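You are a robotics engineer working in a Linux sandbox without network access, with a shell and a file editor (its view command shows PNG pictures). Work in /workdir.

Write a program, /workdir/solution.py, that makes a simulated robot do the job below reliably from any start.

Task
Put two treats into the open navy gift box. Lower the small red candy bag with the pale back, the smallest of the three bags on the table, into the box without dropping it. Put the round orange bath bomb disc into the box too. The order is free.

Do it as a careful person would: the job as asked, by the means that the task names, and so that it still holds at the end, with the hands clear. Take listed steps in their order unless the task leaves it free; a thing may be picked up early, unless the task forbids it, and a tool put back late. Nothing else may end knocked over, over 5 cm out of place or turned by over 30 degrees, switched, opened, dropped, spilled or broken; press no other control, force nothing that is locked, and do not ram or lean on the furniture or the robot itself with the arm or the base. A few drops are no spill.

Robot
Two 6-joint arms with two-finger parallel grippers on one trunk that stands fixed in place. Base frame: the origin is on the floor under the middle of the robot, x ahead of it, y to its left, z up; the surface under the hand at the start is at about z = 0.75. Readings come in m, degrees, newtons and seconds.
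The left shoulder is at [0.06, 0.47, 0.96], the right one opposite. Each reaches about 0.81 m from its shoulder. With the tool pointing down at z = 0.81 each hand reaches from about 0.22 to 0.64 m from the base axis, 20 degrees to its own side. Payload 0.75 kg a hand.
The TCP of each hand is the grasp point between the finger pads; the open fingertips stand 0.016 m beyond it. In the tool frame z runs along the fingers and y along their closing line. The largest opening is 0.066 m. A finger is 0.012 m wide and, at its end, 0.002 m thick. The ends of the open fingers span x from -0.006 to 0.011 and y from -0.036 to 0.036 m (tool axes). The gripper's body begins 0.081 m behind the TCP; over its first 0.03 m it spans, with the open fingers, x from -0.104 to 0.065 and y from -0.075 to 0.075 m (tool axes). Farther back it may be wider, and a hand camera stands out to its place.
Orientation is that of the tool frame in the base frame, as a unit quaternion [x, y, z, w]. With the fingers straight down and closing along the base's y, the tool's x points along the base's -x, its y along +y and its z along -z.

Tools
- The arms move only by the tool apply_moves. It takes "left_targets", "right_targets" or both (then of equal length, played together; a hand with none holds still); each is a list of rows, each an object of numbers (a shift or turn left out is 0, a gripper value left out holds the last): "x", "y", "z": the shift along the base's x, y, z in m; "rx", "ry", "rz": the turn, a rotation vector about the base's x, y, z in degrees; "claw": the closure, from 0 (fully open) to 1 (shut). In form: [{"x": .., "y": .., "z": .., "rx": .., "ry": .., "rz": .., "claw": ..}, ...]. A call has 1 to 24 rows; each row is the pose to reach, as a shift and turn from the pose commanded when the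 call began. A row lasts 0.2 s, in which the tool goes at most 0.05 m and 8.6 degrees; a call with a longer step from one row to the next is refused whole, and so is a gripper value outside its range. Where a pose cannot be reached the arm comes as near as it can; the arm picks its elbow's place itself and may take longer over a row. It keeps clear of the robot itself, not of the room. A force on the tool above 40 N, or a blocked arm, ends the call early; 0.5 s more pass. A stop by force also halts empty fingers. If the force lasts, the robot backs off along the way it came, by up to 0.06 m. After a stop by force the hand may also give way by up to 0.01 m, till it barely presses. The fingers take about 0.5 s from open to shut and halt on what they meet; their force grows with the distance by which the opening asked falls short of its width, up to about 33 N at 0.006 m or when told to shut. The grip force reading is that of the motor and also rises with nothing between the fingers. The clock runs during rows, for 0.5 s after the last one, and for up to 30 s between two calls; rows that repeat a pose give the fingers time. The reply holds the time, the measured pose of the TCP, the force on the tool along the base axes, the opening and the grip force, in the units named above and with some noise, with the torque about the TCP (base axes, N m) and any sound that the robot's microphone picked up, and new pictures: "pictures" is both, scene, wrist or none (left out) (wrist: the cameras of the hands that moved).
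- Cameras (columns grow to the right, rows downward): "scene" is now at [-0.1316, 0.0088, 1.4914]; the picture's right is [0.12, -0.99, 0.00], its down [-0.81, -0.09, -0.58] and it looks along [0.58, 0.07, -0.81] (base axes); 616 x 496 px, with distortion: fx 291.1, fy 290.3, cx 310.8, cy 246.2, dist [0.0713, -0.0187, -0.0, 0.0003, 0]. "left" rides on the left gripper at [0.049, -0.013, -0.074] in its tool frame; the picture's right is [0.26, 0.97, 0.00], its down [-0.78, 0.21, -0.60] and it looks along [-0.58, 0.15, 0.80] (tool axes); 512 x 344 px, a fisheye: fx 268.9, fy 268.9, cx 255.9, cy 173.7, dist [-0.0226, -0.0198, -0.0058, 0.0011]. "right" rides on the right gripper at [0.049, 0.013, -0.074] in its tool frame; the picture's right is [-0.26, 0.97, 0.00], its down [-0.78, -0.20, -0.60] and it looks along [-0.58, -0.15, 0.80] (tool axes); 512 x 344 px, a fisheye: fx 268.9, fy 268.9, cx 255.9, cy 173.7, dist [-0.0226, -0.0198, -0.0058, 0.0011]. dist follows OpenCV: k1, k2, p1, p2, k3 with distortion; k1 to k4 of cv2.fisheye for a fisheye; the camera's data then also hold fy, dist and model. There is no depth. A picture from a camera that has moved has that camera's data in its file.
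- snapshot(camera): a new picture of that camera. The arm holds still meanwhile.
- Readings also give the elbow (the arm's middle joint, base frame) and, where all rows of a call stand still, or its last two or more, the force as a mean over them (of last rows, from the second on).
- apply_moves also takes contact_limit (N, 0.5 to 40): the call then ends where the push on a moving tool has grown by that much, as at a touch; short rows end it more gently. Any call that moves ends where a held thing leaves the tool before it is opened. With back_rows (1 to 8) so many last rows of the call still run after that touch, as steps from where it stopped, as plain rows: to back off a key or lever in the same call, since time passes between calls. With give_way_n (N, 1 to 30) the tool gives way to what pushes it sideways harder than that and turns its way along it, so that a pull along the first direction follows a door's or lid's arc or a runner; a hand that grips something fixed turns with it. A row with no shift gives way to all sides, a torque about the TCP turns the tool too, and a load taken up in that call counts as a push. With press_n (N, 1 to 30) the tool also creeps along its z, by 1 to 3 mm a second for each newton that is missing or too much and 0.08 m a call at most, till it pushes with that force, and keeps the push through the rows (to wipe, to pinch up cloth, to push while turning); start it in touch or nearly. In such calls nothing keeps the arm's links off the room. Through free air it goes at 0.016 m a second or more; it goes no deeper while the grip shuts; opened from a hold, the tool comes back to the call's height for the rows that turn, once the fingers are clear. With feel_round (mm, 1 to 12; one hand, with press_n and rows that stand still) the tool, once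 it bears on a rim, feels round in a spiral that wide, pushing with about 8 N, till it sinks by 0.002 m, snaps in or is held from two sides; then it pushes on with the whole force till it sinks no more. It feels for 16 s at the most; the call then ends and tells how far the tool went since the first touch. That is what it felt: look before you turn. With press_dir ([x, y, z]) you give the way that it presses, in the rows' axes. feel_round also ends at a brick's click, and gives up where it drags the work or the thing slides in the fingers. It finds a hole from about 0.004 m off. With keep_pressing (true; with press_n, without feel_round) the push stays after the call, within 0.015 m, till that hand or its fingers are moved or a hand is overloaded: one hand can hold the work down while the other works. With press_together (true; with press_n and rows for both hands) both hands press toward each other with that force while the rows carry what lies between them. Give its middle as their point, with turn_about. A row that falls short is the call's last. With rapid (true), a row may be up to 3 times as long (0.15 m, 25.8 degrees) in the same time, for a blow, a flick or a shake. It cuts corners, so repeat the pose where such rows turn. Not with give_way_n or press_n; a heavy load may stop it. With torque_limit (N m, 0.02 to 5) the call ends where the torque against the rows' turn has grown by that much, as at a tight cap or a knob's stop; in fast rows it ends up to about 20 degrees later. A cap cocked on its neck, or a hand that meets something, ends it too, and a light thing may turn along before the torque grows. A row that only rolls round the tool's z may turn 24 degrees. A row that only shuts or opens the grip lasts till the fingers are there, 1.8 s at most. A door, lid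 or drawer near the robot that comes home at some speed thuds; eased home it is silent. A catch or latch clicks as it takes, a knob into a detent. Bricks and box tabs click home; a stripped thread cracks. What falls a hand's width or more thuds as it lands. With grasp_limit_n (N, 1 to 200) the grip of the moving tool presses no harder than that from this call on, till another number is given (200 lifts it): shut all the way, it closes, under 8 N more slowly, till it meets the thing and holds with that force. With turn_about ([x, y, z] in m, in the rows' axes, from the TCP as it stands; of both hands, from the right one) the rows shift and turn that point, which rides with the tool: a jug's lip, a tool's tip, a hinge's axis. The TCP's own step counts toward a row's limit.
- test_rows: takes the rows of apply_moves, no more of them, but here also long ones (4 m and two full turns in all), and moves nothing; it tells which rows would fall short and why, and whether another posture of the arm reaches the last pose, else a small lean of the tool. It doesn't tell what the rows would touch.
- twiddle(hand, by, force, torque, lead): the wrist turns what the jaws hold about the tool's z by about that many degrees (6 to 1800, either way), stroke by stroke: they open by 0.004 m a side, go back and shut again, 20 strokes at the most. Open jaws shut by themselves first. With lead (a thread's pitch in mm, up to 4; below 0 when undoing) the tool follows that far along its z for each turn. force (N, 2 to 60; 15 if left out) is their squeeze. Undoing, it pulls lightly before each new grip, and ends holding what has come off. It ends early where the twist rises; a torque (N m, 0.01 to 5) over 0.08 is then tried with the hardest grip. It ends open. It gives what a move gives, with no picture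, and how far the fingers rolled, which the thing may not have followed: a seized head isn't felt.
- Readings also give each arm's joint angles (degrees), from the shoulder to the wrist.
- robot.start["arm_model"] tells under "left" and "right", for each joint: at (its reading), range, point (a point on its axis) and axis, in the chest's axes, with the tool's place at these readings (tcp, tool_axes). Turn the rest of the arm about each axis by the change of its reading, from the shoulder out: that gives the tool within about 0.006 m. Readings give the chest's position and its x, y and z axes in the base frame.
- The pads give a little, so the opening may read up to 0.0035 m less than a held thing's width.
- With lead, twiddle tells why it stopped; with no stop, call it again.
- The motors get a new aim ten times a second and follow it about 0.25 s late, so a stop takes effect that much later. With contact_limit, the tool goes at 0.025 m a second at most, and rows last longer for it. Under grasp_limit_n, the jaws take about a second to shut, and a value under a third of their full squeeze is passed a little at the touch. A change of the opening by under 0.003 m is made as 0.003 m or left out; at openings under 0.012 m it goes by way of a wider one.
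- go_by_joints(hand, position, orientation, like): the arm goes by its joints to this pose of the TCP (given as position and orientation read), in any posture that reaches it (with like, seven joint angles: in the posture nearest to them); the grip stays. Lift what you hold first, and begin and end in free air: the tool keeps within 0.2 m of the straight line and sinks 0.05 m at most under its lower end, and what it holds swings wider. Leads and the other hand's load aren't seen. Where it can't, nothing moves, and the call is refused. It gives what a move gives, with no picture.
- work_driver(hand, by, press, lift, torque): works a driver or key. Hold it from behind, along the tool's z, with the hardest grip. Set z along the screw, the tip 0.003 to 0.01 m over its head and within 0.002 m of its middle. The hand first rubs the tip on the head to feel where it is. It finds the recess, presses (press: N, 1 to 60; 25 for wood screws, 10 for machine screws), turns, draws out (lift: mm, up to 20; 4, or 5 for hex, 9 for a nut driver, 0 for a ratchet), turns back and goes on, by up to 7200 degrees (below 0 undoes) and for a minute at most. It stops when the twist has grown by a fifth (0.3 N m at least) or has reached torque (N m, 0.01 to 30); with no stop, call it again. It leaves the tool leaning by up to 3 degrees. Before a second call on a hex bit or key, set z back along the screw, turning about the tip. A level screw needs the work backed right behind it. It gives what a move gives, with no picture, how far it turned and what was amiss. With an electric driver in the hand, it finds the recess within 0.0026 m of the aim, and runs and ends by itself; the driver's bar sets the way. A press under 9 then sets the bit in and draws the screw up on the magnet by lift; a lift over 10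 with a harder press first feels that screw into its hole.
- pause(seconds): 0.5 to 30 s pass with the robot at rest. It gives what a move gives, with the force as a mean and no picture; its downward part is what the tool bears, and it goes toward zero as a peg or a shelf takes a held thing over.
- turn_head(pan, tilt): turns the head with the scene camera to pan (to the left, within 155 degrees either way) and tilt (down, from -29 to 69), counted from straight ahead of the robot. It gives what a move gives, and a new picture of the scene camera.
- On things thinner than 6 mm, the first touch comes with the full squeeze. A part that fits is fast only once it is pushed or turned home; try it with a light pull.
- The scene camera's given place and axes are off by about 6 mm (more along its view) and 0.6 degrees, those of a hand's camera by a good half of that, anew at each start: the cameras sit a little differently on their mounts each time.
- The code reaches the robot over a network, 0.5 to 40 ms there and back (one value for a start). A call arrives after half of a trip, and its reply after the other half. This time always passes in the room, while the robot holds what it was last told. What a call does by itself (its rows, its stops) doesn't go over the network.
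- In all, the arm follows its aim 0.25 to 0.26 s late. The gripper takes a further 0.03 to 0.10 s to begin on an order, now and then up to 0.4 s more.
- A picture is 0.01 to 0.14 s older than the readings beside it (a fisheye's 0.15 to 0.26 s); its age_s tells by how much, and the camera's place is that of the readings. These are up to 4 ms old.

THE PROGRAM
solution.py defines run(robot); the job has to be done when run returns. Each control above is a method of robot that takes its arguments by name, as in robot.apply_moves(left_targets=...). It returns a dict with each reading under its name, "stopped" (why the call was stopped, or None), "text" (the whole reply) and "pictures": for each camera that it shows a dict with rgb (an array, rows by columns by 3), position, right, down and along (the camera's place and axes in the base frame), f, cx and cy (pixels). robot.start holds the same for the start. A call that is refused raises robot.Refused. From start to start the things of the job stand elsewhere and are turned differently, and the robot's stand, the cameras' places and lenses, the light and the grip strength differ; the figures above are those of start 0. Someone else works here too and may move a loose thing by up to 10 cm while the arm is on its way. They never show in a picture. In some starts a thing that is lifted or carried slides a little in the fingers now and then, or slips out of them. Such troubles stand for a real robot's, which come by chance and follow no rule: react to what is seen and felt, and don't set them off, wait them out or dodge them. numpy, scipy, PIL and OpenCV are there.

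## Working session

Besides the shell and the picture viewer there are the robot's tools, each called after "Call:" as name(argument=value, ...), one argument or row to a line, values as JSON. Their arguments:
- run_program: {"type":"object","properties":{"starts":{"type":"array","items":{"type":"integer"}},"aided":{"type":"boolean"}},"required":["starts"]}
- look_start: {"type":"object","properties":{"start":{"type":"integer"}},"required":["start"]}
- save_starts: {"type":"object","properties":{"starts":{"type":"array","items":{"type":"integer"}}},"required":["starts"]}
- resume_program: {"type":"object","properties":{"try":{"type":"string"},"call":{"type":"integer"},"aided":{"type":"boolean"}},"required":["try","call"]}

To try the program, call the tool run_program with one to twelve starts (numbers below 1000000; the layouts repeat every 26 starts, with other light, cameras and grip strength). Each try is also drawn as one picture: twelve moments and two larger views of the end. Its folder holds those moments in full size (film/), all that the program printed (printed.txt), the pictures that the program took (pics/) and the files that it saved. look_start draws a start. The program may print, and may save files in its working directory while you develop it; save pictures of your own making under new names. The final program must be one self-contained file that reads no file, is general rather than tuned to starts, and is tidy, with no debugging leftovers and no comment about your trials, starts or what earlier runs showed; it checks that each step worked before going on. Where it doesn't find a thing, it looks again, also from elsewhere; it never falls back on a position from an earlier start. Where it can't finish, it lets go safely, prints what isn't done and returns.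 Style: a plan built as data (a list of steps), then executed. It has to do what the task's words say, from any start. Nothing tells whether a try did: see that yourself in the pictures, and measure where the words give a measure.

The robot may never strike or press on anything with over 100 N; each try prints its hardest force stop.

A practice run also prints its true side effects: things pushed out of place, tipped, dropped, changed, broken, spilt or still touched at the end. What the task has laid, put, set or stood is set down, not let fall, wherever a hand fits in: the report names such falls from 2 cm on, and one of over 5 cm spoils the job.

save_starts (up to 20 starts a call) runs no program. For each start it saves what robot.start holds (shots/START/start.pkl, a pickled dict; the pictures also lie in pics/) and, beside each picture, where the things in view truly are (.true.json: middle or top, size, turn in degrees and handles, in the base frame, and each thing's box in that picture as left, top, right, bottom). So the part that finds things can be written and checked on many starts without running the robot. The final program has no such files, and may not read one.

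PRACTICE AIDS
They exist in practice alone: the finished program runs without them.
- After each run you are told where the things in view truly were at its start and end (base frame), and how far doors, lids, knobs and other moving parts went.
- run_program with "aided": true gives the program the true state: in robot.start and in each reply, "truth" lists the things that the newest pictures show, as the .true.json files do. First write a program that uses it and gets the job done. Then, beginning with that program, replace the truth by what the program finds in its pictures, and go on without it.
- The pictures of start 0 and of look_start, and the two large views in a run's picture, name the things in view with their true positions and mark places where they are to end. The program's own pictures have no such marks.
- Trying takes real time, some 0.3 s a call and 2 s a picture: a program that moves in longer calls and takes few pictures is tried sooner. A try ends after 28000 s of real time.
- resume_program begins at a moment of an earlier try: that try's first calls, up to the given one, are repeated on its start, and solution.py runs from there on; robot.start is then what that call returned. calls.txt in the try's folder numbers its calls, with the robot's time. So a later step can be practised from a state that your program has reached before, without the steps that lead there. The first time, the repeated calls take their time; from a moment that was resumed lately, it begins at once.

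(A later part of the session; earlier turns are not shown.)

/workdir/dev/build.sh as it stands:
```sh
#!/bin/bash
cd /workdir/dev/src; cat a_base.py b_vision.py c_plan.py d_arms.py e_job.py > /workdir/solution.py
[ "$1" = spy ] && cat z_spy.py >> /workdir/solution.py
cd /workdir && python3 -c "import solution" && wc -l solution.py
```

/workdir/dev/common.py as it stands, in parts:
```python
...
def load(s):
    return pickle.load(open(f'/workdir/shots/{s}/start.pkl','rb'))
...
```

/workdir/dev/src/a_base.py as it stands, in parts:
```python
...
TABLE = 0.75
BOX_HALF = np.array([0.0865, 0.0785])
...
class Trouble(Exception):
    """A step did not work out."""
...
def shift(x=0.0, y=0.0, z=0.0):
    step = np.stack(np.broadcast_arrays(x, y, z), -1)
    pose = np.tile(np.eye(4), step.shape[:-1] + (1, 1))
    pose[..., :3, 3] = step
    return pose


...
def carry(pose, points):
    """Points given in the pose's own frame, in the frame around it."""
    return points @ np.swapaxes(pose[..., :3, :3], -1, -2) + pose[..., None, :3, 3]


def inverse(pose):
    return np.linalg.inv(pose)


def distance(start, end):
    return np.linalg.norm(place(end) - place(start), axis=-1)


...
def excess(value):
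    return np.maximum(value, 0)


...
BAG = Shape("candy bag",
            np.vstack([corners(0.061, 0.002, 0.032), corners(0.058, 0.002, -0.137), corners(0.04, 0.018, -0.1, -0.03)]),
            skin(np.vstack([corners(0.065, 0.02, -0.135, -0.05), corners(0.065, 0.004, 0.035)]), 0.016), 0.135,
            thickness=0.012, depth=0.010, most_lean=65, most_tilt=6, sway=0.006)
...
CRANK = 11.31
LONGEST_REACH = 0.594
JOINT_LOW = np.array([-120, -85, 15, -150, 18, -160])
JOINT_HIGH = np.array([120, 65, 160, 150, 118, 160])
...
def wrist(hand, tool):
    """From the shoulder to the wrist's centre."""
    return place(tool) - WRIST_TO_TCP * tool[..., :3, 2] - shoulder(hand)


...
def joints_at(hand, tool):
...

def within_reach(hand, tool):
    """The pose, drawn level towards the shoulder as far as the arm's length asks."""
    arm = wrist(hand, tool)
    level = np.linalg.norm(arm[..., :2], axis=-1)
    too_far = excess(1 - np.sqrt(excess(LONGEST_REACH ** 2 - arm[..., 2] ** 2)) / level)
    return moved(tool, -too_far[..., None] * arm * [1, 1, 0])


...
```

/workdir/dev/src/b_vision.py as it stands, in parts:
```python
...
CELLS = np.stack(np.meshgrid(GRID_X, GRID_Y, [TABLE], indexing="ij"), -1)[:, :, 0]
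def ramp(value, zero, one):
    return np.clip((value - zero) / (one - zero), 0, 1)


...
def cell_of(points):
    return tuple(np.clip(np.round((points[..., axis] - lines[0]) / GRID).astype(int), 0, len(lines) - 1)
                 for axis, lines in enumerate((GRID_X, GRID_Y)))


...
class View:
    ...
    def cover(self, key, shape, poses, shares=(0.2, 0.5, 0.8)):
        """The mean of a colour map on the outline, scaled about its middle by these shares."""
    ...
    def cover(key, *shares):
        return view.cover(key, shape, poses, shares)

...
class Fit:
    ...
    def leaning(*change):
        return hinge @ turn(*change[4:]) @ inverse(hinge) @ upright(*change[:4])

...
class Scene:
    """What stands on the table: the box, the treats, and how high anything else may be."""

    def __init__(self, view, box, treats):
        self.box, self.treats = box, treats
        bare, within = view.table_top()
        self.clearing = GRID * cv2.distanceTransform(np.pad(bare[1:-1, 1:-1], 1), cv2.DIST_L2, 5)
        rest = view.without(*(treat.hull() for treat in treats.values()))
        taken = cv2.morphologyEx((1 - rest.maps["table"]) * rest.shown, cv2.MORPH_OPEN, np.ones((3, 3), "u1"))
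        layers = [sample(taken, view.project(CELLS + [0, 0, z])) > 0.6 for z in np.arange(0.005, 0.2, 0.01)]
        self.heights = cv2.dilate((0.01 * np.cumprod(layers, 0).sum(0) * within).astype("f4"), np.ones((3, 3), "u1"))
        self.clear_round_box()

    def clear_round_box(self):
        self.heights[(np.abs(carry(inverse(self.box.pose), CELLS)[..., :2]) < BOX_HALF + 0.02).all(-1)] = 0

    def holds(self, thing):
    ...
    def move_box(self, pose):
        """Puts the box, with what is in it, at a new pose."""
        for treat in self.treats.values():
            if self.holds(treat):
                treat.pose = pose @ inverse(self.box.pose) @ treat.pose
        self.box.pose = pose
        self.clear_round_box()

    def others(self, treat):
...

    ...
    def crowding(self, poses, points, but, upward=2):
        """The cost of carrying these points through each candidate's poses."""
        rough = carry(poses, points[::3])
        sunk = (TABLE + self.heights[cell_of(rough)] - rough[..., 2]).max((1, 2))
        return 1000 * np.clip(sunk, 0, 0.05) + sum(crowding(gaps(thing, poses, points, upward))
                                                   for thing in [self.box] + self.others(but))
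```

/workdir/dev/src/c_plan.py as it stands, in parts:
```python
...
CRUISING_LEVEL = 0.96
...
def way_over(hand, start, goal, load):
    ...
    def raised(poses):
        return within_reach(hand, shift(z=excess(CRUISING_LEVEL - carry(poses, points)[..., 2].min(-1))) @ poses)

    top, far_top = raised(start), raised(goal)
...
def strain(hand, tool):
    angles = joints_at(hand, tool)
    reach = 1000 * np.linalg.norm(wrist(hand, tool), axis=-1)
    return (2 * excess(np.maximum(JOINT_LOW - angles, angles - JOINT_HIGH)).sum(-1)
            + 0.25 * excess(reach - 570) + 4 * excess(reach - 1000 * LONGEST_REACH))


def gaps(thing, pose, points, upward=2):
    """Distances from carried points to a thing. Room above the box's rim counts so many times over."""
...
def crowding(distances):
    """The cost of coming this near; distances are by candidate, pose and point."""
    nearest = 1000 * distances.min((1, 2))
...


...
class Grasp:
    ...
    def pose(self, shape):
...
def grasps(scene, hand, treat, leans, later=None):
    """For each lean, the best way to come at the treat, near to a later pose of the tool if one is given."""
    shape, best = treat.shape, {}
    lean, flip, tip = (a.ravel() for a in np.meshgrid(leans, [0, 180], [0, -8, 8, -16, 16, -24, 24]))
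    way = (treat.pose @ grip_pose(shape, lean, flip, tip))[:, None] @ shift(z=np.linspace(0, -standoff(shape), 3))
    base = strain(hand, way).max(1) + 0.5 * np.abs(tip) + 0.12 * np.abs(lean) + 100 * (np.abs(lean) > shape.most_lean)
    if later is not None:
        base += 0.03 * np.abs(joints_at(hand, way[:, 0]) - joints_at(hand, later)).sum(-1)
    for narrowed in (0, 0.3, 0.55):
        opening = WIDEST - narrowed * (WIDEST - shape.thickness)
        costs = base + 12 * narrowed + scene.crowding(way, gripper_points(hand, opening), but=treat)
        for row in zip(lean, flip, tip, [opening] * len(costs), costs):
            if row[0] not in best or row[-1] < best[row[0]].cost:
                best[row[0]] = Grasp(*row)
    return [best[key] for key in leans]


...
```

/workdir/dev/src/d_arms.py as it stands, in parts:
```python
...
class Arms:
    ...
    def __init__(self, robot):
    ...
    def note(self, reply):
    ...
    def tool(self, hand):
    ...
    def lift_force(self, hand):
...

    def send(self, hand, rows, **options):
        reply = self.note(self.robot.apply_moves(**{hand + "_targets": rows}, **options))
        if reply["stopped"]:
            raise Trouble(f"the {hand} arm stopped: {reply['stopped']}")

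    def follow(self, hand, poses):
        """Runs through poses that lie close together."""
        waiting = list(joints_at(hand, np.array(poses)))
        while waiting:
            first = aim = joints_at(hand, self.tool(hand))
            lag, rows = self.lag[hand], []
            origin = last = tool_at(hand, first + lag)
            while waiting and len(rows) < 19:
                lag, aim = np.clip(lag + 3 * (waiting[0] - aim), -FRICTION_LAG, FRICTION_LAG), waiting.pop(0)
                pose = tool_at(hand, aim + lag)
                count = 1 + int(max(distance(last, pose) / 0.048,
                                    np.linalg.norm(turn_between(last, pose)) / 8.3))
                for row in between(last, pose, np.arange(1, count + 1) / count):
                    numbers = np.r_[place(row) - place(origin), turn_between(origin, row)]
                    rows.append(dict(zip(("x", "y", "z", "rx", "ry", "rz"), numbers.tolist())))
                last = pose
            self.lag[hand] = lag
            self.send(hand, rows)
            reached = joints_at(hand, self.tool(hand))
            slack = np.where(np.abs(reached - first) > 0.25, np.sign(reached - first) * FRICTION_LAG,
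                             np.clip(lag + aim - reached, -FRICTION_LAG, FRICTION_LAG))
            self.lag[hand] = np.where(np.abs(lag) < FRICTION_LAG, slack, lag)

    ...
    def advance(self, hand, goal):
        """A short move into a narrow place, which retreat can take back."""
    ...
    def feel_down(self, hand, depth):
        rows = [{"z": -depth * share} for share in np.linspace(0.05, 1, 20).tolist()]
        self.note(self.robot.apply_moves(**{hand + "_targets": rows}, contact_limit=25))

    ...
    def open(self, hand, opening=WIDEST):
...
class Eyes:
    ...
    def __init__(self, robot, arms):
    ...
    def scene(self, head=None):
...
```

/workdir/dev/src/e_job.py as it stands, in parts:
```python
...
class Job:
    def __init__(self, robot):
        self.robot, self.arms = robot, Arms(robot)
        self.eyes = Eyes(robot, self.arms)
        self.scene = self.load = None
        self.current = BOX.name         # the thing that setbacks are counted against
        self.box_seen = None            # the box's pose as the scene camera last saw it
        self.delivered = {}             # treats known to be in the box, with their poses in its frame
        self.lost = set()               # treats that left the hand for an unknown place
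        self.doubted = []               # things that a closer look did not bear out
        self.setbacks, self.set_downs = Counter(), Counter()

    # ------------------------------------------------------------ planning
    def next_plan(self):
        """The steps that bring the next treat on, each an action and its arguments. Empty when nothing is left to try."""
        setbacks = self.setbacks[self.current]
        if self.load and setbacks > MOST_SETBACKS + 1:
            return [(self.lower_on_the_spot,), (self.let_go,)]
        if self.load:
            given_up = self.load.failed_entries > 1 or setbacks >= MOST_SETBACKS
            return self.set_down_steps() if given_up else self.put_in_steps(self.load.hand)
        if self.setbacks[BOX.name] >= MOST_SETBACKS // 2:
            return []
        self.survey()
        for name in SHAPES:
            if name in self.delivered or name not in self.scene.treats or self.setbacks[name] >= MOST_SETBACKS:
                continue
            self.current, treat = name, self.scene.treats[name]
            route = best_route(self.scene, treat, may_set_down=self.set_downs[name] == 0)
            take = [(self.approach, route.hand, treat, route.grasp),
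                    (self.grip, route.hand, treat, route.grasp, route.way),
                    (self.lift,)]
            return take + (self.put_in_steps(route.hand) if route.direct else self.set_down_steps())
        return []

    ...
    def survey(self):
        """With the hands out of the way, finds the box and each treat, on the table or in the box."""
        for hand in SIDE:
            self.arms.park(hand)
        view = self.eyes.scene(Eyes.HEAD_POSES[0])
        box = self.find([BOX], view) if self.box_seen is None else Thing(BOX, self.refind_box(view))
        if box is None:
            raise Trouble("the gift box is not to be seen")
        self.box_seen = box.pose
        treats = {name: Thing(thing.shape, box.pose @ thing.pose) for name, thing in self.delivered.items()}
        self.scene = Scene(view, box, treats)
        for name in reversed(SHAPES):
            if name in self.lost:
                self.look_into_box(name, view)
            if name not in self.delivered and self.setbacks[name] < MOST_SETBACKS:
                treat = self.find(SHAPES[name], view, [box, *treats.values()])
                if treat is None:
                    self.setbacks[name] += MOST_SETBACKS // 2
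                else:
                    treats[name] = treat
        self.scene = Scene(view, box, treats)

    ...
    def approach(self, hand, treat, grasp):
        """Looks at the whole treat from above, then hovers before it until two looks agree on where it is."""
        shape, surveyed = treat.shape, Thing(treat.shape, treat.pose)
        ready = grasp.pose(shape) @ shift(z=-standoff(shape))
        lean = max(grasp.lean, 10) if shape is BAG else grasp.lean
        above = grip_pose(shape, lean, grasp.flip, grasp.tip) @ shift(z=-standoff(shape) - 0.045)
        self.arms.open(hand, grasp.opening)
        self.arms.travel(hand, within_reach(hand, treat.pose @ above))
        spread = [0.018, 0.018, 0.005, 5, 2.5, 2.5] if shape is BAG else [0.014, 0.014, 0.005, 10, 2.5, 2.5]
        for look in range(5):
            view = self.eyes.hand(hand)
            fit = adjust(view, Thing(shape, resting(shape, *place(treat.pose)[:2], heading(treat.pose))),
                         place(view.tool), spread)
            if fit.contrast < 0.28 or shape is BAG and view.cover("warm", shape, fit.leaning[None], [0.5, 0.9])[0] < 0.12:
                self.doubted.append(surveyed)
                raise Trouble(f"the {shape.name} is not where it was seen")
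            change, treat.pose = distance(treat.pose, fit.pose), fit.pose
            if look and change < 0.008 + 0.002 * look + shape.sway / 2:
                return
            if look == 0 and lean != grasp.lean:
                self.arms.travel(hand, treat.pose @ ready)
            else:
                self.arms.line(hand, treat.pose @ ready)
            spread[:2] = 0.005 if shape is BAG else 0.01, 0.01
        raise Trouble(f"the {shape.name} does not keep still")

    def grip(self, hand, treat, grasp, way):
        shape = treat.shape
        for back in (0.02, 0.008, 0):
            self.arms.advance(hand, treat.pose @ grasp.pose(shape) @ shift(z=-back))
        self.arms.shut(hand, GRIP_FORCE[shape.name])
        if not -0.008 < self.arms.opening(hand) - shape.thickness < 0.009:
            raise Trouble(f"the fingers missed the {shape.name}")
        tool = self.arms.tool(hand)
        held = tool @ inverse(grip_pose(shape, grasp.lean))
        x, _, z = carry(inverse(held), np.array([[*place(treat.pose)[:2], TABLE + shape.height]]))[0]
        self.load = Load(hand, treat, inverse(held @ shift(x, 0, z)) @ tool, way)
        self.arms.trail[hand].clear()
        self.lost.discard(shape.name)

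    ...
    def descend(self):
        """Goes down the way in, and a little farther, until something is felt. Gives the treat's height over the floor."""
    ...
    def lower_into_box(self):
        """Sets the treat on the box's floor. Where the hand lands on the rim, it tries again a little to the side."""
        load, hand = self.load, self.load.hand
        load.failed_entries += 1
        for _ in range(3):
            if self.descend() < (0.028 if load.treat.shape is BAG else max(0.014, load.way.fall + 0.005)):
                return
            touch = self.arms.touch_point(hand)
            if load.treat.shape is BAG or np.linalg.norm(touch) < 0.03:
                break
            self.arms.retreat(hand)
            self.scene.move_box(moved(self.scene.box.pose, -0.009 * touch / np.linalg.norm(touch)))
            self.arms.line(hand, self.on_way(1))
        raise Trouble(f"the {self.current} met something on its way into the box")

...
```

```bash
cd /workdir/dev && python3 - <<'EOF'
def sub(p,pairs):
    s=open(p).read()
    for a,b in pairs:
        assert a in s,(p,a)
        s=s.replace(a,b)
    open(p,'w').write(s)
sub('src/b_vision.py',[
("""        self.heights = cv2.dilate((0.01 * np.cumprod(layers, 0).sum(0) * within).astype("f4"), np.ones((3, 3), "u1"))
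        self.clear_round_box()

    def clear_round_box(self):
        self.heights[(np.abs(carry(inverse(self.box.pose), CELLS)[..., :2]) < BOX_HALF + 0.02).all(-1)] = 0
""","""        self.columns = (0.01 * np.cumprod(layers, 0).sum(0) * within).astype("f4")
        self.map_heights()

    def map_heights(self):
        \"\"\"Two maps of what stands beside the box: as it meets the table, and with room for rims that jut out.\"\"\"
        beside = (np.abs(carry(inverse(self.box.pose), CELLS)[..., :2]) > BOX_HALF + 0.025).any(-1)
        self.columns *= beside
        self.heights = [cv2.dilate(self.columns, cv2.getStructuringElement(cv2.MORPH_ELLIPSE, (size, size))) * beside
                        for size in (3, 11)]
"""),
("""        self.box.pose = pose
        self.clear_round_box()""","""        self.box.pose = pose
        self.map_heights()"""),
("""        sunk = (TABLE + self.heights[cell_of(rough)] - rough[..., 2]).max((1, 2))
        return 1000 * np.clip(sunk, 0, 0.05) + sum(crowding(gaps(thing, poses, points, upward))
                                                   for thing in [self.box] + self.others(but))""",
"""        cells, level = cell_of(rough), rough[..., 2] - TABLE
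        close, near = (np.clip((heights[cells] - level).max((1, 2)), 0, 0.05) for heights in self.heights)
        return 700 * close + 300 * near + sum(crowding(gaps(thing, poses, points, upward))
                                              for thing in [self.box] + self.others(but))"""),
("""    def __init__(self, view, box, treats):
        self.box, self.treats = box, treats""","""    def __init__(self, view, box, treats, tried=()):
        self.box, self.treats, self.tried = box, treats, tried"""),
('''how high anything else may be."""''','''how high anything else may be.

    It also knows the poses in which a hand has tried to grip."""'''),
])
sub('src/c_plan.py',[
("""    if later is not None:
""","""    for old in scene.tried:
        base += 25 * (distance(old, way[:, 0]) < 0.04) * ramp(np.linalg.norm(way[:, 0] - old, axis=(1, 2)), 0.8, 0.2)
    if later is not None:
"""),
("""        return within_reach(hand, shift(z=excess(CRUISING_LEVEL - carry(poses, points)[..., 2].min(-1))) @ poses)
""","""        rise = excess(CRUISING_LEVEL - carry(poses, points)[..., 2].min(-1))
        return within_reach(hand, shift(z=rise) @ poses, EASY_REACH)
"""),
("0.25 * excess(reach - 570)","0.25 * excess(reach - 1000 * EASY_REACH)"),
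])
sub('src/a_base.py',[
("LONGEST_REACH = 0.594\n","EASY_REACH, LONGEST_REACH = 0.572, 0.594\n"),
("def within_reach(hand, tool):","def within_reach(hand, tool, reach=LONGEST_REACH):"),
("excess(LONGEST_REACH ** 2 - arm","excess(reach ** 2 - arm"),
])
sub('src/d_arms.py',[
("""    def send(self, hand, rows, **options):
        reply = self.note(self.robot.apply_moves(**{hand + "_targets": rows}, **options))
        if reply["stopped"]:
            raise Trouble(f"the {hand} arm stopped: {reply['stopped']}")

    def follow(self, hand, poses):
        \"\"\"Runs through poses that lie close together.\"\"\"
        waiting = list(joints_at(hand, np.array(poses)))
        while waiting:
            first = aim = joints_at(hand, self.tool(hand))
            lag, rows = self.lag[hand], []
""","""    def touches(self, hand):
        return self.lift_force(hand) > 16 or np.linalg.norm(self.readings[hand + "_ft_torque"]) > 0.8

    def send(self, hand, rows, **options):
        \"\"\"Gives why the call was stopped, or None.\"\"\"
        return self.note(self.robot.apply_moves(**{hand + "_targets": rows}, **options))["stopped"]

    def follow(self, hand, poses):
        \"\"\"Runs through poses that lie close together.

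        Near full stretch the joints' friction alone can read as 40 N, so the arm goes on after a few such stops.\"\"\"
        waiting, stops = list(joints_at(hand, np.array(poses))), 0
        while waiting:
            first = aim = joints_at(hand, self.tool(hand))
            lag, rows, due = self.lag[hand], [], list(waiting)
"""),
("""            self.send(hand, rows)
            reached = joints_at(hand, self.tool(hand))
""","""            stopped = self.send(hand, rows)
            reached = joints_at(hand, self.tool(hand))
            if stopped:
                stops, self.lag[hand] = stops + 1, np.zeros(6)
                stretched = np.linalg.norm(wrist(hand, self.tool(hand))) > EASY_REACH
                if stops > 3 or not stretched or self.touches(hand) or "passed its limit" not in stopped:
                    raise Trouble(f"the {hand} arm was {stopped}")
                waiting = due[np.abs(np.array(due[:len(due) - len(waiting)]) - reached).sum(-1).argmin():]
                continue
"""),
("""        self.note(self.robot.apply_moves(**{hand + "_targets": rows}, contact_limit=25))""","""        self.send(hand, rows, contact_limit=25)"""),
])
sub('src/e_job.py',[
("""        self.doubted = []               # things that a closer look did not bear out
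""","""        self.doubted = []               # things that a closer look did not bear out
        self.tried = []                 # poses in which a hand has gone for a treat
"""),
("""            take = [(self.approach""","""            self.tried.append(treat.pose @ route.grasp.pose(treat.shape))
            take = [(self.approach"""),
("""                    treats[name] = treat
        self.scene = Scene(view, box, treats)""","""                    treats[name] = treat
        self.scene = Scene(view, box, treats, tuple(self.tried))"""),
("""            if fit.contrast < 0.28 or shape is BAG and view.cover("warm", shape, fit.leaning[None], [0.5, 0.9])[0] < 0.12:
                self.doubted.append(surveyed)
""","""            red = view.cover("warm", shape, fit.leaning[None], [0.5, 0.9])[0]
            if fit.contrast < (0.12 if look and shape is BAG else 0.33) or shape is BAG and red < 0.15:
                self.doubted += [] if look else [surveyed]
"""),
("""        for back in (0.02, 0.008, 0):
            self.arms.advance(hand, treat.pose @ grasp.pose(shape) @ shift(z=-back))
""","""        for back in (0.03, 0.018, 0.008, 0):
            if self.arms.touches(hand):
                raise Trouble(f"the hand touched something on its way to the {shape.name}")
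            self.arms.advance(hand, treat.pose @ grasp.pose(shape) @ shift(z=-back))
"""),
("""        for _ in range(3):
            if self.descend() < (0.028 if load.treat.shape is BAG else max(0.014, load.way.fall + 0.005)):
                return
""","""        for allowed in (0.016, 0.022, 0.032):
            if self.descend() < (0.028 if load.treat.shape is BAG else max(allowed, load.way.fall + 0.01)):
                return
"""),
])
EOF
./build.sh spy
```

```text
1408 solution.py
```

Call:
run_program(
  starts=[41,42,44,49,50,51,52,60,62,63,71,72],
  aided=true,
)

```text
start 41: the program ran to its end; ended at 128 s after 87 calls; force stops 4, the hardest at 40 N; side effects: none; picture: runs/017_start41/film.png
truly, at the start (base frame, m): candy bag middle [0.329, 0.317, 0.835], turned 57.0 degrees; navy gift box middle [0.455, 0.034, 0.816], turned 102.0 degrees; bath bomb disc middle [0.378, -0.147, 0.773], turned 50.0 degrees; bath bomb box flap middle [0.538, 0.172, 0.803], turned to 0.0 degrees (shut 0.0, open 150.0); black bath bomb box middle [0.563, 0.048, 0.804], turned 101.0 degrees
truly, at the end (base frame, m): candy bag middle [0.492, 0.038, 0.839], turned 102.0 degrees; navy gift box middle [0.451, 0.033, 0.816], turned 102.0 degrees; boo stamp middle [0.335, -0.51, 0.786], turned 100.0 degrees; pumpkin lamp middle [0.375, -0.65, 0.824], turned 90.0 degrees; ink pad lid middle [0.312, -0.41, 0.753], turned to 180.0 degrees (shut 0.0, open 180.0); treat tub middle [0.375, 0.655, 0.785], turned 90.0 degrees; ink pad middle [0.384, -0.41, 0.757], turned 90.0 degrees; pouch of crispy chocolates middle [0.55, 0.515, 0.845], turned 78.0 degrees; wooden gift tag middle [0.445, -0.515, 0.752], turned 84.0 degrees; candy jar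 lid middle [0.55, 0.7, 0.862], turned 90.0 degrees; candy corn plush toy middle [0.695, -0.489, 0.843]
truly, parts that move: bath bomb box flap turns from 0 (shut) to 150 (open) degrees: 0 at the start, 0 to 0 on the way, 0 at the end; ink pad lid turns from 0 (shut) to 180 (open) degrees: 180 at the start, 180 to 180 on the way, 180 at the end
The bath bomb disc is in the box.
The candy bag is in the box.

start 42: the program ran to its end; ended at 278 s after 188 calls; force stops 0; side effects: none; picture: runs/017_start42/film.png
truly, at the start (base frame, m): candy bag middle [0.441, 0.275, 0.835], turned 169.0 degrees; navy gift box middle [0.575, 0.034, 0.816], turned 102.0 degrees; bath bomb disc middle [0.558, -0.139, 0.773], turned -38.0 degrees; bath bomb box flap middle [0.658, 0.172, 0.803], turned to 0.0 degrees (shut 0.0, open 150.0)
truly, at the end (base frame, m): candy bag middle [0.567, 0.036, 0.839], turned 100.0 degrees; navy gift box middle [0.558, 0.034, 0.816], turned 100.0 degrees; bath bomb disc middle [0.533, 0.038, 0.777], turned -73.0 degrees; boo stamp middle [0.385, -0.51, 0.786], turned 100.0 degrees; pumpkin lamp middle [0.425, -0.65, 0.824], turned 90.0 degrees; ink pad lid middle [0.362, -0.41, 0.753], turned to 180.0 degrees (shut 0.0, open 180.0); treat tub middle [0.425, 0.655, 0.785], turned 90.0 degrees; ink pad middle [0.434, -0.41, 0.757], turned 90.0 degrees; pouch of crispy chocolates middle [0.6, 0.515, 0.845], turned 78.0 degrees; wooden gift tag middle [0.495, -0.515, 0.752], turned 84.0 degrees; candy jar lid middle [0.6, 0.7, 0.862], turned 90.0 degrees
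truly, parts that move: bath bomb box flap turns from 0 (shut) to 150 (open) degrees: 0 at the start, 0 to 0 on the way, 0 at the end; ink pad lid turns from 0 (shut) to 180 (open) degrees: 180 at the start, 180 to 180 on the way, 180 at the end; pumpkin lamp button slides from 0 (shut) to 2 (open) mm: -0 at the start, -0 to -0 on the way, -0 at the end
Setback: the bath bomb disc met something on its way into the box
The bath bomb disc is in the box.
The candy bag is in the box.

start 44: the program ran to its end; ended at 142 s after 86 calls; force stops 0; side effects: none; picture: runs/017_start44/film.png
truly, at the start (base frame, m): candy bag middle [0.568, 0.294, 0.835], turned 172.0 degrees; navy gift box middle [0.588, 0.034, 0.816], turned 102.0 degrees; bath bomb disc middle [0.411, -0.134, 0.773], turned -78.0 degrees; treat tub middle [0.375, 0.655, 0.785], turned 90.0 degrees; candy jar lid middle [0.55, 0.7, 0.862], turned 90.0 degrees; kitchen scale middle [0.415, 0.825, 0.759], turned 90.0 degrees; candy jar middle [0.55, 0.7, 0.807], turned 90.0 degrees; kitchen scale tare button middle [0.501, 0.88, 0.769], slid to -0.0 (shut 0.0, open 0.002); pouch of crispy chocolates middle [0.55, 0.515, 0.845], turned 78.0 degrees; ink pad lid middle [0.312, -0.41, 0.753], turned to 180.0 degrees (shut 0.0, open 180.0)
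truly, at the end (base frame, m): candy bag middle [0.626, 0.038, 0.839], turned 100.0 degrees; navy gift box middle [0.586, 0.032, 0.816], turned 101.0 degrees; boo stamp middle [0.335, -0.51, 0.786], turned 100.0 degrees; pumpkin lamp middle [0.375, -0.65, 0.824], turned 90.0 degrees; ink pad lid middle [0.312, -0.41, 0.753], turned to 180.0 degrees (shut 0.0, open 180.0); ink pad middle [0.384, -0.41, 0.757], turned 90.0 degrees; treat tub middle [0.375, 0.655, 0.785], turned 90.0 degrees; wooden gift tag middle [0.445, -0.515, 0.752], turned 84.0 degrees; pouch of crispy chocolates middle [0.55, 0.515, 0.845], turned 78.0 degrees; candy corn plush toy middle [0.695, -0.489, 0.843]; candy jar lid middle [0.55, 0.7, 0.862], turned 90.0 degrees
truly, parts that move: kitchen scale tare button slides from 0 (shut) to 2 (open) mm: -0 at the start, -0 to -0 on the way, -0 at the end; ink pad lid turns from 0 (shut) to 180 (open) degrees: 180 at the start, 180 to 180 on the way, 180 at the end; bath bomb box flap turns from 0 (shut) to 150 (open) degrees: 0 at the start, 0 to 0 on the way, 0 at the end
The bath bomb disc is in the box.
The candy bag is in the box.

start 49: the program ran to its end; ended at 134 s after 87 calls; force stops 0; side effects: none; picture: runs/017_start49/film.png
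truly, at the start (base frame, m): candy bag middle [0.5, 0.232, 0.835], turned 62.0 degrees; navy gift box middle [0.494, -0.072, 0.816], turned 102.0 degrees; bath bomb disc middle [0.496, -0.223, 0.773], turned -17.0 degrees; candy jar lid middle [0.55, 0.65, 0.862], turned 90.0 degrees; treat tub middle [0.375, 0.605, 0.785], turned 90.0 degrees; kitchen scale middle [0.415, 0.775, 0.759], turned 90.0 degrees; candy jar middle [0.55, 0.65, 0.807], turned 90.0 degrees; kitchen scale tare button middle [0.501, 0.83, 0.769], slid to -0.0 (shut 0.0, open 0.002); pouch of crispy chocolates middle [0.55, 0.465, 0.845], turned 78.0 degrees; black bath bomb box middle [0.602, -0.058, 0.804], turned 101.0 degrees; tumbler lid middle [0.715, 0.565, 0.92], turned 100.0 degrees; wrapped peanut butter cup middle [0.635, 0.785, 0.762], turned 170.0 degrees; wrapped peanut butter cup middle [0.647, 0.749, 0.762], turned -150.0 degrees; ink pad lid middle [0.312, -0.46, 0.753], turned to 180.0 degrees (shut 0.0, open 180.0); candy bowl middle [0.67, 0.775, 0.781], turned 90.0 degrees; ink pad middle [0.384, -0.46, 0.757], turned 90.0 degrees
truly, at the end (base frame, m): candy bag middle [0.468, -0.077, 0.839], turned -82.0 degrees; navy gift box middle [0.494, -0.072, 0.816], turned 102.0 degrees; boo stamp middle [0.335, -0.56, 0.786], turned 100.0 degrees; treat tub middle [0.375, 0.605, 0.785], turned 90.0 degrees; ink pad lid middle [0.312, -0.46, 0.753], turned to 180.0 degrees (shut 0.0, open 180.0); ink pad middle [0.384, -0.46, 0.757], turned 90.0 degrees; pumpkin lamp middle [0.375, -0.7, 0.824], turned 90.0 degrees; pouch of crispy chocolates middle [0.55, 0.465, 0.845], turned 78.0 degrees; candy jar lid middle [0.55, 0.65, 0.862], turned 90.0 degrees; wooden gift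 tag middle [0.445, -0.565, 0.752], turned 84.0 degrees; candy corn plush toy middle [0.695, -0.54, 0.843]; candy jar middle [0.55, 0.65, 0.807], turned 90.0 degrees
truly, parts that move: kitchen scale tare button slides from 0 (shut) to 2 (open) mm: -0 at the start, -0 to -0 on the way, -0 at the end; ink pad lid turns from 0 (shut) to 180 (open) degrees: 180 at the start, 180 to 180 on the way, 180 at the end; bath bomb box flap turns from 0 (shut) to 150 (open) degrees: 0 at the start, 0 to 0 on the way, 0 at the end
The bath bomb disc is in the box.
The candy bag is in the box.

start 50: the program ran to its end; ended at 132 s after 82 calls; force stops 0; side effects: none; picture: runs/017_start50/film.png
truly, at the start (base frame, m): candy bag middle [0.45, 0.336, 0.835], turned -105.0 degrees; navy gift box middle [0.462, 0.034, 0.816], turned 102.0 degrees; bath bomb disc middle [0.338, -0.107, 0.773], turned 41.0 degrees; black bath bomb box middle [0.57, 0.048, 0.804], turned 101.0 degrees; bath bomb box flap middle [0.545, 0.172, 0.803], turned to 0.0 degrees (shut 0.0, open 150.0)
truly, at the end (base frame, m): candy bag middle [0.436, 0.03, 0.839], turned -75.0 degrees; navy gift box middle [0.462, 0.034, 0.816], turned 102.0 degrees; bath bomb disc middle [0.486, 0.082, 0.777], turned 103.0 degrees; boo stamp middle [0.335, -0.51, 0.786], turned 100.0 degrees; pumpkin lamp middle [0.375, -0.65, 0.824], turned 90.0 degrees; ink pad lid middle [0.312, -0.41, 0.753], turned to 180.0 degrees (shut 0.0, open 180.0); treat tub middle [0.375, 0.655, 0.785], turned 90.0 degrees; ink pad middle [0.384, -0.41, 0.757], turned 90.0 degrees; pouch of crispy chocolates middle [0.55, 0.515, 0.845], turned 78.0 degrees; wooden gift tag middle [0.445,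 -0.515, 0.752], turned 84.0 degrees; candy jar lid middle [0.55, 0.7, 0.862], turned 90.0 degrees; candy corn plush toy middle [0.695, -0.49, 0.843]
truly, parts that move: bath bomb box flap turns from 0 (shut) to 150 (open) degrees: 0 at the start, 0 to 0 on the way, 0 at the end; ink pad lid turns from 0 (shut) to 180 (open) degrees: 180 at the start, 180 to 180 on the way, 180 at the end
The bath bomb disc is in the box.
The candy bag is in the box.

start 51: the program ran to its end; ended at 179 s after 105 calls; force stops 0; side effects: none; picture: runs/017_start51/film.png
truly, at the start (base frame, m): candy bag middle [0.398, 0.279, 0.835], turned -84.0 degrees; navy gift box middle [0.514, 0.122, 0.816], turned 102.0 degrees; bath bomb disc middle [0.478, -0.173, 0.773], turned 108.0 degrees; bath bomb box flap middle [0.627, 0.242, 0.803], turned to 0.0 degrees (shut 0.0, open 150.0); pouch of crispy chocolates middle [0.6, 0.465, 0.845], turned 78.0 degrees; black bath bomb box middle [0.652, 0.118, 0.804], turned 101.0 degrees
truly, at the end (base frame, m): candy bag middle [0.478, 0.117, 0.839], turned -76.0 degrees; navy gift box middle [0.513, 0.121, 0.816], turned 102.0 degrees; bath bomb disc middle [0.53, 0.162, 0.777], turned 104.0 degrees; boo stamp middle [0.385, -0.56, 0.786], turned 100.0 degrees; treat tub middle [0.425, 0.605, 0.785], turned 90.0 degrees; ink pad lid middle [0.362, -0.46, 0.753], turned to 180.0 degrees (shut 0.0, open 180.0); pumpkin lamp middle [0.425, -0.7, 0.824], turned 90.0 degrees; ink pad middle [0.434, -0.46, 0.757], turned 90.0 degrees; pouch of crispy chocolates middle [0.6, 0.465, 0.845], turned 78.0 degrees; wooden gift tag middle [0.495, -0.565, 0.752], turned 84.0 degrees; candy jar lid middle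 [0.6, 0.65, 0.862], turned 90.0 degrees
truly, parts that move: bath bomb box flap turns from 0 (shut) to 150 (open) degrees: 0 at the start, 0 to 0 on the way, 0 at the end; ink pad lid turns from 0 (shut) to 180 (open) degrees: 180 at the start, 180 to 180 on the way, 180 at the end
The bath bomb disc is in the box.
The candy bag is in the box.

start 52: the program ran to its end; ended at 184 s after 105 calls; force stops 0; side effects: none; picture: runs/017_start52/film.png
truly, at the start (base frame, m): candy bag middle [0.384, 0.299, 0.835], turned 25.0 degrees; navy gift box middle [0.494, 0.051, 0.816], turned 102.0 degrees; bath bomb disc middle [0.368, -0.259, 0.773], turned -93.0 degrees; bath bomb box flap middle [0.577, 0.189, 0.803], turned to 0.0 degrees (shut 0.0, open 150.0); black bath bomb box middle [0.602, 0.065, 0.804], turned 101.0 degrees
truly, at the end (base frame, m): candy bag middle [0.471, 0.042, 0.839], turned 104.0 degrees; navy gift box middle [0.492, 0.053, 0.816], turned 103.0 degrees; bath bomb disc middle [0.524, 0.099, 0.777], turned 102.0 degrees; boo stamp middle [0.335, -0.56, 0.786], turned 100.0 degrees; ink pad lid middle [0.312, -0.46, 0.753], turned to 180.0 degrees (shut 0.0, open 180.0); treat tub middle [0.375, 0.605, 0.785], turned 90.0 degrees; ink pad middle [0.384, -0.46, 0.757], turned 90.0 degrees; pumpkin lamp middle [0.375, -0.7, 0.824], turned 90.0 degrees; pouch of crispy chocolates middle [0.55, 0.465, 0.845], turned 78.0 degrees; candy jar lid middle [0.55, 0.65, 0.862], turned 90.0 degrees; wooden gift tag middle [0.445, -0.565, 0.752], turned 84.0 degrees; candy corn plush toy middle [0.695, -0.539, 0.843]; candy jar middle [0.55, 0.65, 0.807], turned 90.0 degrees
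truly, parts that move: bath bomb box flap turns from 0 (shut) to 150 (open) degrees: 0 at the start, 0 to 0 on the way, 0 at the end; ink pad lid turns from 0 (shut) to 180 (open) degrees: 180 at the start, 180 to 180 on the way, 180 at the end
The bath bomb disc is in the box.
The candy bag is in the box.

start 60: the program ran to its end; ended at 157 s after 96 calls; force stops 0; side effects: none; picture: runs/017_start60/film.png
truly, at the start (base frame, m): candy bag middle [0.344, 0.231, 0.835], turned 98.0 degrees; navy gift box middle [0.423, -0.016, 0.816], turned 102.0 degrees; bath bomb disc middle [0.343, -0.213, 0.773], turned -79.0 degrees; bath bomb box flap middle [0.506, 0.122, 0.803], turned to 0.0 degrees (shut 0.0, open 150.0); black bath bomb box middle [0.531, -0.002, 0.804], turned 101.0 degrees
truly, at the end (base frame, m): candy bag middle [0.454, -0.012, 0.839], turned 98.0 degrees; navy gift box middle [0.422, -0.015, 0.816], turned 102.0 degrees; bath bomb disc middle [0.385, 0.022, 0.777], turned 12.0 degrees; boo stamp middle [0.335, -0.56, 0.786], turned 100.0 degrees; treat tub middle [0.375, 0.605, 0.785], turned 90.0 degrees; ink pad lid middle [0.312, -0.46, 0.753], turned to 180.0 degrees (shut 0.0, open 180.0); ink pad middle [0.384, -0.46, 0.757], turned 90.0 degrees; pumpkin lamp middle [0.375, -0.7, 0.824], turned 90.0 degrees; pouch of crispy chocolates middle [0.55, 0.465, 0.845], turned 78.0 degrees; candy jar lid middle [0.55, 0.65, 0.862], turned 90.0 degrees; wooden gift tag middle [0.445, -0.565, 0.752], turned 84.0 degrees; candy corn plush toy middle [0.695, -0.54, 0.843]; candy jar middle [0.55, 0.65, 0.807], turned 90.0 degrees
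truly, parts that move: bath bomb box flap turns from 0 (shut) to 150 (open) degrees: 0 at the start, 0 to 0 on the way, 0 at the end; ink pad lid turns from 0 (shut) to 180 (open) degrees: 180 at the start, 180 to 180 on the way, 180 at the end
The bath bomb disc is in the box.
The candy bag is in the box.

start 62: the program ran to its end; ended at 192 s after 112 calls; force stops 0; side effects: bath bomb disc was let fall 3 cm into its place; picture: runs/017_start62/film.png
truly, at the start (base frame, m): candy bag middle [0.421, 0.318, 0.835], turned 145.0 degrees; navy gift box middle [0.606, 0.034, 0.816], turned 102.0 degrees; bath bomb disc middle [0.43, -0.218, 0.773], turned -132.0 degrees
truly, at the end (base frame, m): candy bag middle [0.637, 0.04, 0.839], turned 101.0 degrees; navy gift box middle [0.603, 0.032, 0.816], turned 100.0 degrees; boo stamp middle [0.385, -0.51, 0.786], turned 100.0 degrees; pumpkin lamp middle [0.425, -0.65, 0.824], turned 90.0 degrees; ink pad lid middle [0.362, -0.41, 0.753], turned to 180.0 degrees (shut 0.0, open 180.0); treat tub middle [0.425, 0.655, 0.785], turned 90.0 degrees; ink pad middle [0.434, -0.41, 0.757], turned 90.0 degrees; pouch of crispy chocolates middle [0.6, 0.515, 0.845], turned 78.0 degrees; wooden gift tag middle [0.495, -0.515, 0.752], turned 84.0 degrees; candy jar lid middle [0.6, 0.7, 0.862], turned 90.0 degrees
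truly, parts that move: ink pad lid turns from 0 (shut) to 180 (open) degrees: 180 at the start, 180 to 180 on the way, 180 at the end; bath bomb box flap turns from 0 (shut) to 150 (open) degrees: 0 at the start, 0 to 0 on the way, 0 at the end; pumpkin lamp button slides from 0 (shut) to 2 (open) mm: -0 at the start, -0 to -0 on the way, -0 at the end
The bath bomb disc is in the box.
The candy bag is in the box.

start 63: the program ran to its end; ended at 175 s after 106 calls; force stops 0; side effects: none; picture: runs/017_start63/film.png
truly, at the start (base frame, m): candy bag middle [0.467, 0.234, 0.835], turned -2.0 degrees; navy gift box middle [0.464, 0.101, 0.816], turned 102.0 degrees; bath bomb disc middle [0.532, -0.126, 0.773], turned -153.0 degrees; bath bomb box flap middle [0.577, 0.221, 0.803], turned to 0.0 degrees (shut 0.0, open 150.0); black bath bomb box middle [0.602, 0.097, 0.804], turned 101.0 degrees; pouch of crispy chocolates middle [0.55, 0.465, 0.845], turned 78.0 degrees
truly, at the end (base frame, m): candy bag middle [0.432, 0.098, 0.839], turned -81.0 degrees; navy gift box middle [0.458, 0.1, 0.816], turned 100.0 degrees; bath bomb disc middle [0.493, 0.091, 0.777], turned -79.0 degrees; boo stamp middle [0.335, -0.56, 0.786], turned 100.0 degrees; treat tub middle [0.375, 0.605, 0.785], turned 90.0 degrees; ink pad lid middle [0.312, -0.46, 0.753], turned to 180.0 degrees (shut 0.0, open 180.0); ink pad middle [0.384, -0.46, 0.757], turned 90.0 degrees; pumpkin lamp middle [0.375, -0.7, 0.824], turned 90.0 degrees; pouch of crispy chocolates middle [0.55, 0.465, 0.845], turned 78.0 degrees; candy jar lid middle [0.55, 0.65, 0.862], turned 90.0 degrees; wooden gift tag middle [0.445, -0.565, 0.752], turned 84.0 degrees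; candy corn plush toy middle [0.695, -0.539, 0.843]; candy jar middle [0.55, 0.65, 0.807], turned 90.0 degrees
truly, parts that move: bath bomb box flap turns from 0 (shut) to 150 (open) degrees: 0 at the start, 0 to 0 on the way, 0 at the end; ink pad lid turns from 0 (shut) to 180 (open) degrees: 180 at the start, 180 to 180 on the way, 180 at the end
The bath bomb disc is in the box.
The candy bag is in the box.

start 71: the program ran to its end; ended at 139 s after 84 calls; force stops 0; side effects: none; picture: runs/017_start71/film.png
truly, at the start (base frame, m): candy bag middle [0.48, 0.294, 0.835], turned 119.0 degrees; navy gift box middle [0.544, -0.004, 0.816], turned 102.0 degrees; bath bomb disc middle [0.405, -0.264, 0.773], turned 7.0 degrees; bath bomb box flap middle [0.627, 0.134, 0.803], turned to 0.0 degrees (shut 0.0, open 150.0)
truly, at the end (base frame, m): candy bag middle [0.575, -0.002, 0.839], turned 101.0 degrees; navy gift box middle [0.546, -0.005, 0.816], turned 102.0 degrees; ink pad lid middle [0.362, -0.51, 0.753], turned to 180.0 degrees (shut 0.0, open 180.0); boo stamp middle [0.385, -0.61, 0.786], turned 100.0 degrees; treat tub middle [0.425, 0.555, 0.785], turned 90.0 degrees; ink pad middle [0.434, -0.51, 0.757], turned 90.0 degrees; pumpkin lamp middle [0.425, -0.75, 0.824], turned 90.0 degrees; candy jar lid middle [0.6, 0.6, 0.862], turned 90.0 degrees; wooden gift tag middle [0.495, -0.615, 0.752], turned 84.0 degrees; pouch of crispy chocolates middle [0.6, 0.415, 0.845], turned 78.0 degrees
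truly, parts that move: bath bomb box flap turns from 0 (shut) to 150 (open) degrees: 0 at the start, 0 to 0 on the way, 0 at the end; ink pad lid turns from 0 (shut) to 180 (open) degrees: 180 at the start, 180 to 180 on the way, 180 at the end
The bath bomb disc is in the box.
The candy bag is in the box.

start 72: the program ran to its end; ended at 191 s after 109 calls; force stops 1, the hardest at 40 N; side effects: none; picture: runs/017_start72/film.png
truly, at the start (base frame, m): candy bag middle [0.383, 0.217, 0.835], turned 74.0 degrees; navy gift box middle [0.544, 0.028, 0.816], turned 102.0 degrees; bath bomb disc middle [0.414, -0.187, 0.773], turned 67.0 degrees; bath bomb box flap middle [0.627, 0.166, 0.803], turned to 0.0 degrees (shut 0.0, open 150.0); black bath bomb box middle [0.652, 0.042, 0.804], turned 101.0 degrees
truly, at the end (base frame, m): candy bag middle [0.581, 0.037, 0.839], turned 105.0 degrees; navy gift box middle [0.54, 0.034, 0.816], turned 101.0 degrees; boo stamp middle [0.385, -0.56, 0.786], turned 100.0 degrees; ink pad lid middle [0.362, -0.46, 0.753], turned to 180.0 degrees (shut 0.0, open 180.0); treat tub middle [0.425, 0.605, 0.785], turned 90.0 degrees; ink pad middle [0.434, -0.46, 0.757], turned 90.0 degrees; pumpkin lamp middle [0.425, -0.7, 0.824], turned 90.0 degrees; wooden gift tag middle [0.495, -0.565, 0.752], turned 84.0 degrees; pouch of crispy chocolates middle [0.6, 0.465, 0.845], turned 78.0 degrees; candy jar lid middle [0.6, 0.65, 0.862], turned 90.0 degrees
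truly, parts that move: bath bomb box flap turns from 0 (shut) to 150 (open) degrees: 0 at the start, 0 to 0 on the way, 0 at the end; ink pad lid turns from 0 (shut) to 180 (open) degrees: 180 at the start, 180 to 180 on the way, 180 at the end
The bath bomb disc is in the box.
The candy bag is in the box.
```

```bash
cd /workdir; ls; ls dev dev/src; wc -l dev/src/*.py; cat dev/build.sh; cat dev/sm.sh; cat dev/tr.sh
```

```text
__pycache__
dev
pics
runs
shots
solution.py
start0
dev:
build.sh
common.py
explore_base.py
fingers.py
fric.py
g0.png
g1.png
g2.png
g_bag.png
g_box.png
g_disc.png
geo.py
kinerr.py
motion0.py
plan0.py
sm.sh
src
t_appr.py
t_box.py
t_fr.py
t_hand.py
t_held.py
t_maps.py
t_plan.py
t_scene.py
t_slip.py
t_x.py
test1.py
tr.sh

dev/src:
a_base.py
b_vision.py
c_plan.py
d_arms.py
e_job.py
z_spy.py
  261 dev/src/a_base.py
  285 dev/src/b_vision.py
  266 dev/src/c_plan.py
  145 dev/src/d_arms.py
  389 dev/src/e_job.py
   62 dev/src/z_spy.py
 1408 total
#!/bin/bash
cd /workdir/dev/src; cat a_base.py b_vision.py c_plan.py d_arms.py e_job.py > /workdir/solution.py
[ "$1" = spy ] && cat z_spy.py >> /workdir/solution.py
cd /workdir && python3 -c "import solution" && wc -l solution.py
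#!/bin/bash
# summary of runs: sm.sh 016
for d in $(ls -d /workdir/runs/$1_* | sort -V); do n=$(basename $d); echo "== $n"; /workdir/dev/tr.sh $n 'best_route|descend|_in_box|box_has|line_up|renew|TROUBLE|STOP|Error' | awk '/renew_way/{r=$0;next} /line_up/{print r;next} {print}' | sed 's/^ *[0-9.]* #[0-9]* //; s/best_route/R/; s/descend/D/; s/ w 0.0[0-9]*//; s/ tip 0 open 0.066//; s/renew_way/ W/; s/direct True //; s/ [lr] [-0-9]* [-0-9]* [-0-9]* F [-0-9]* [-0-9]*/ Fz/; s/| held at [-0-9 ]*err/err/; s/ at [-0-9 ]*err/ err/' | cut -c1-130 | awk '/^R/{if(o)print o;o=$0;next}{o=o" ;"$0}END{print o}'; done
#!/bin/bash
# usage: tr.sh rundir pattern
sed 's/np.float64//g; s/np.int64//g; s/  */ /g; s/bath bomb disc/disc/; s/candy bag/bag/' /workdir/runs/$1/trace.txt | grep -E "${2:-.}"
```

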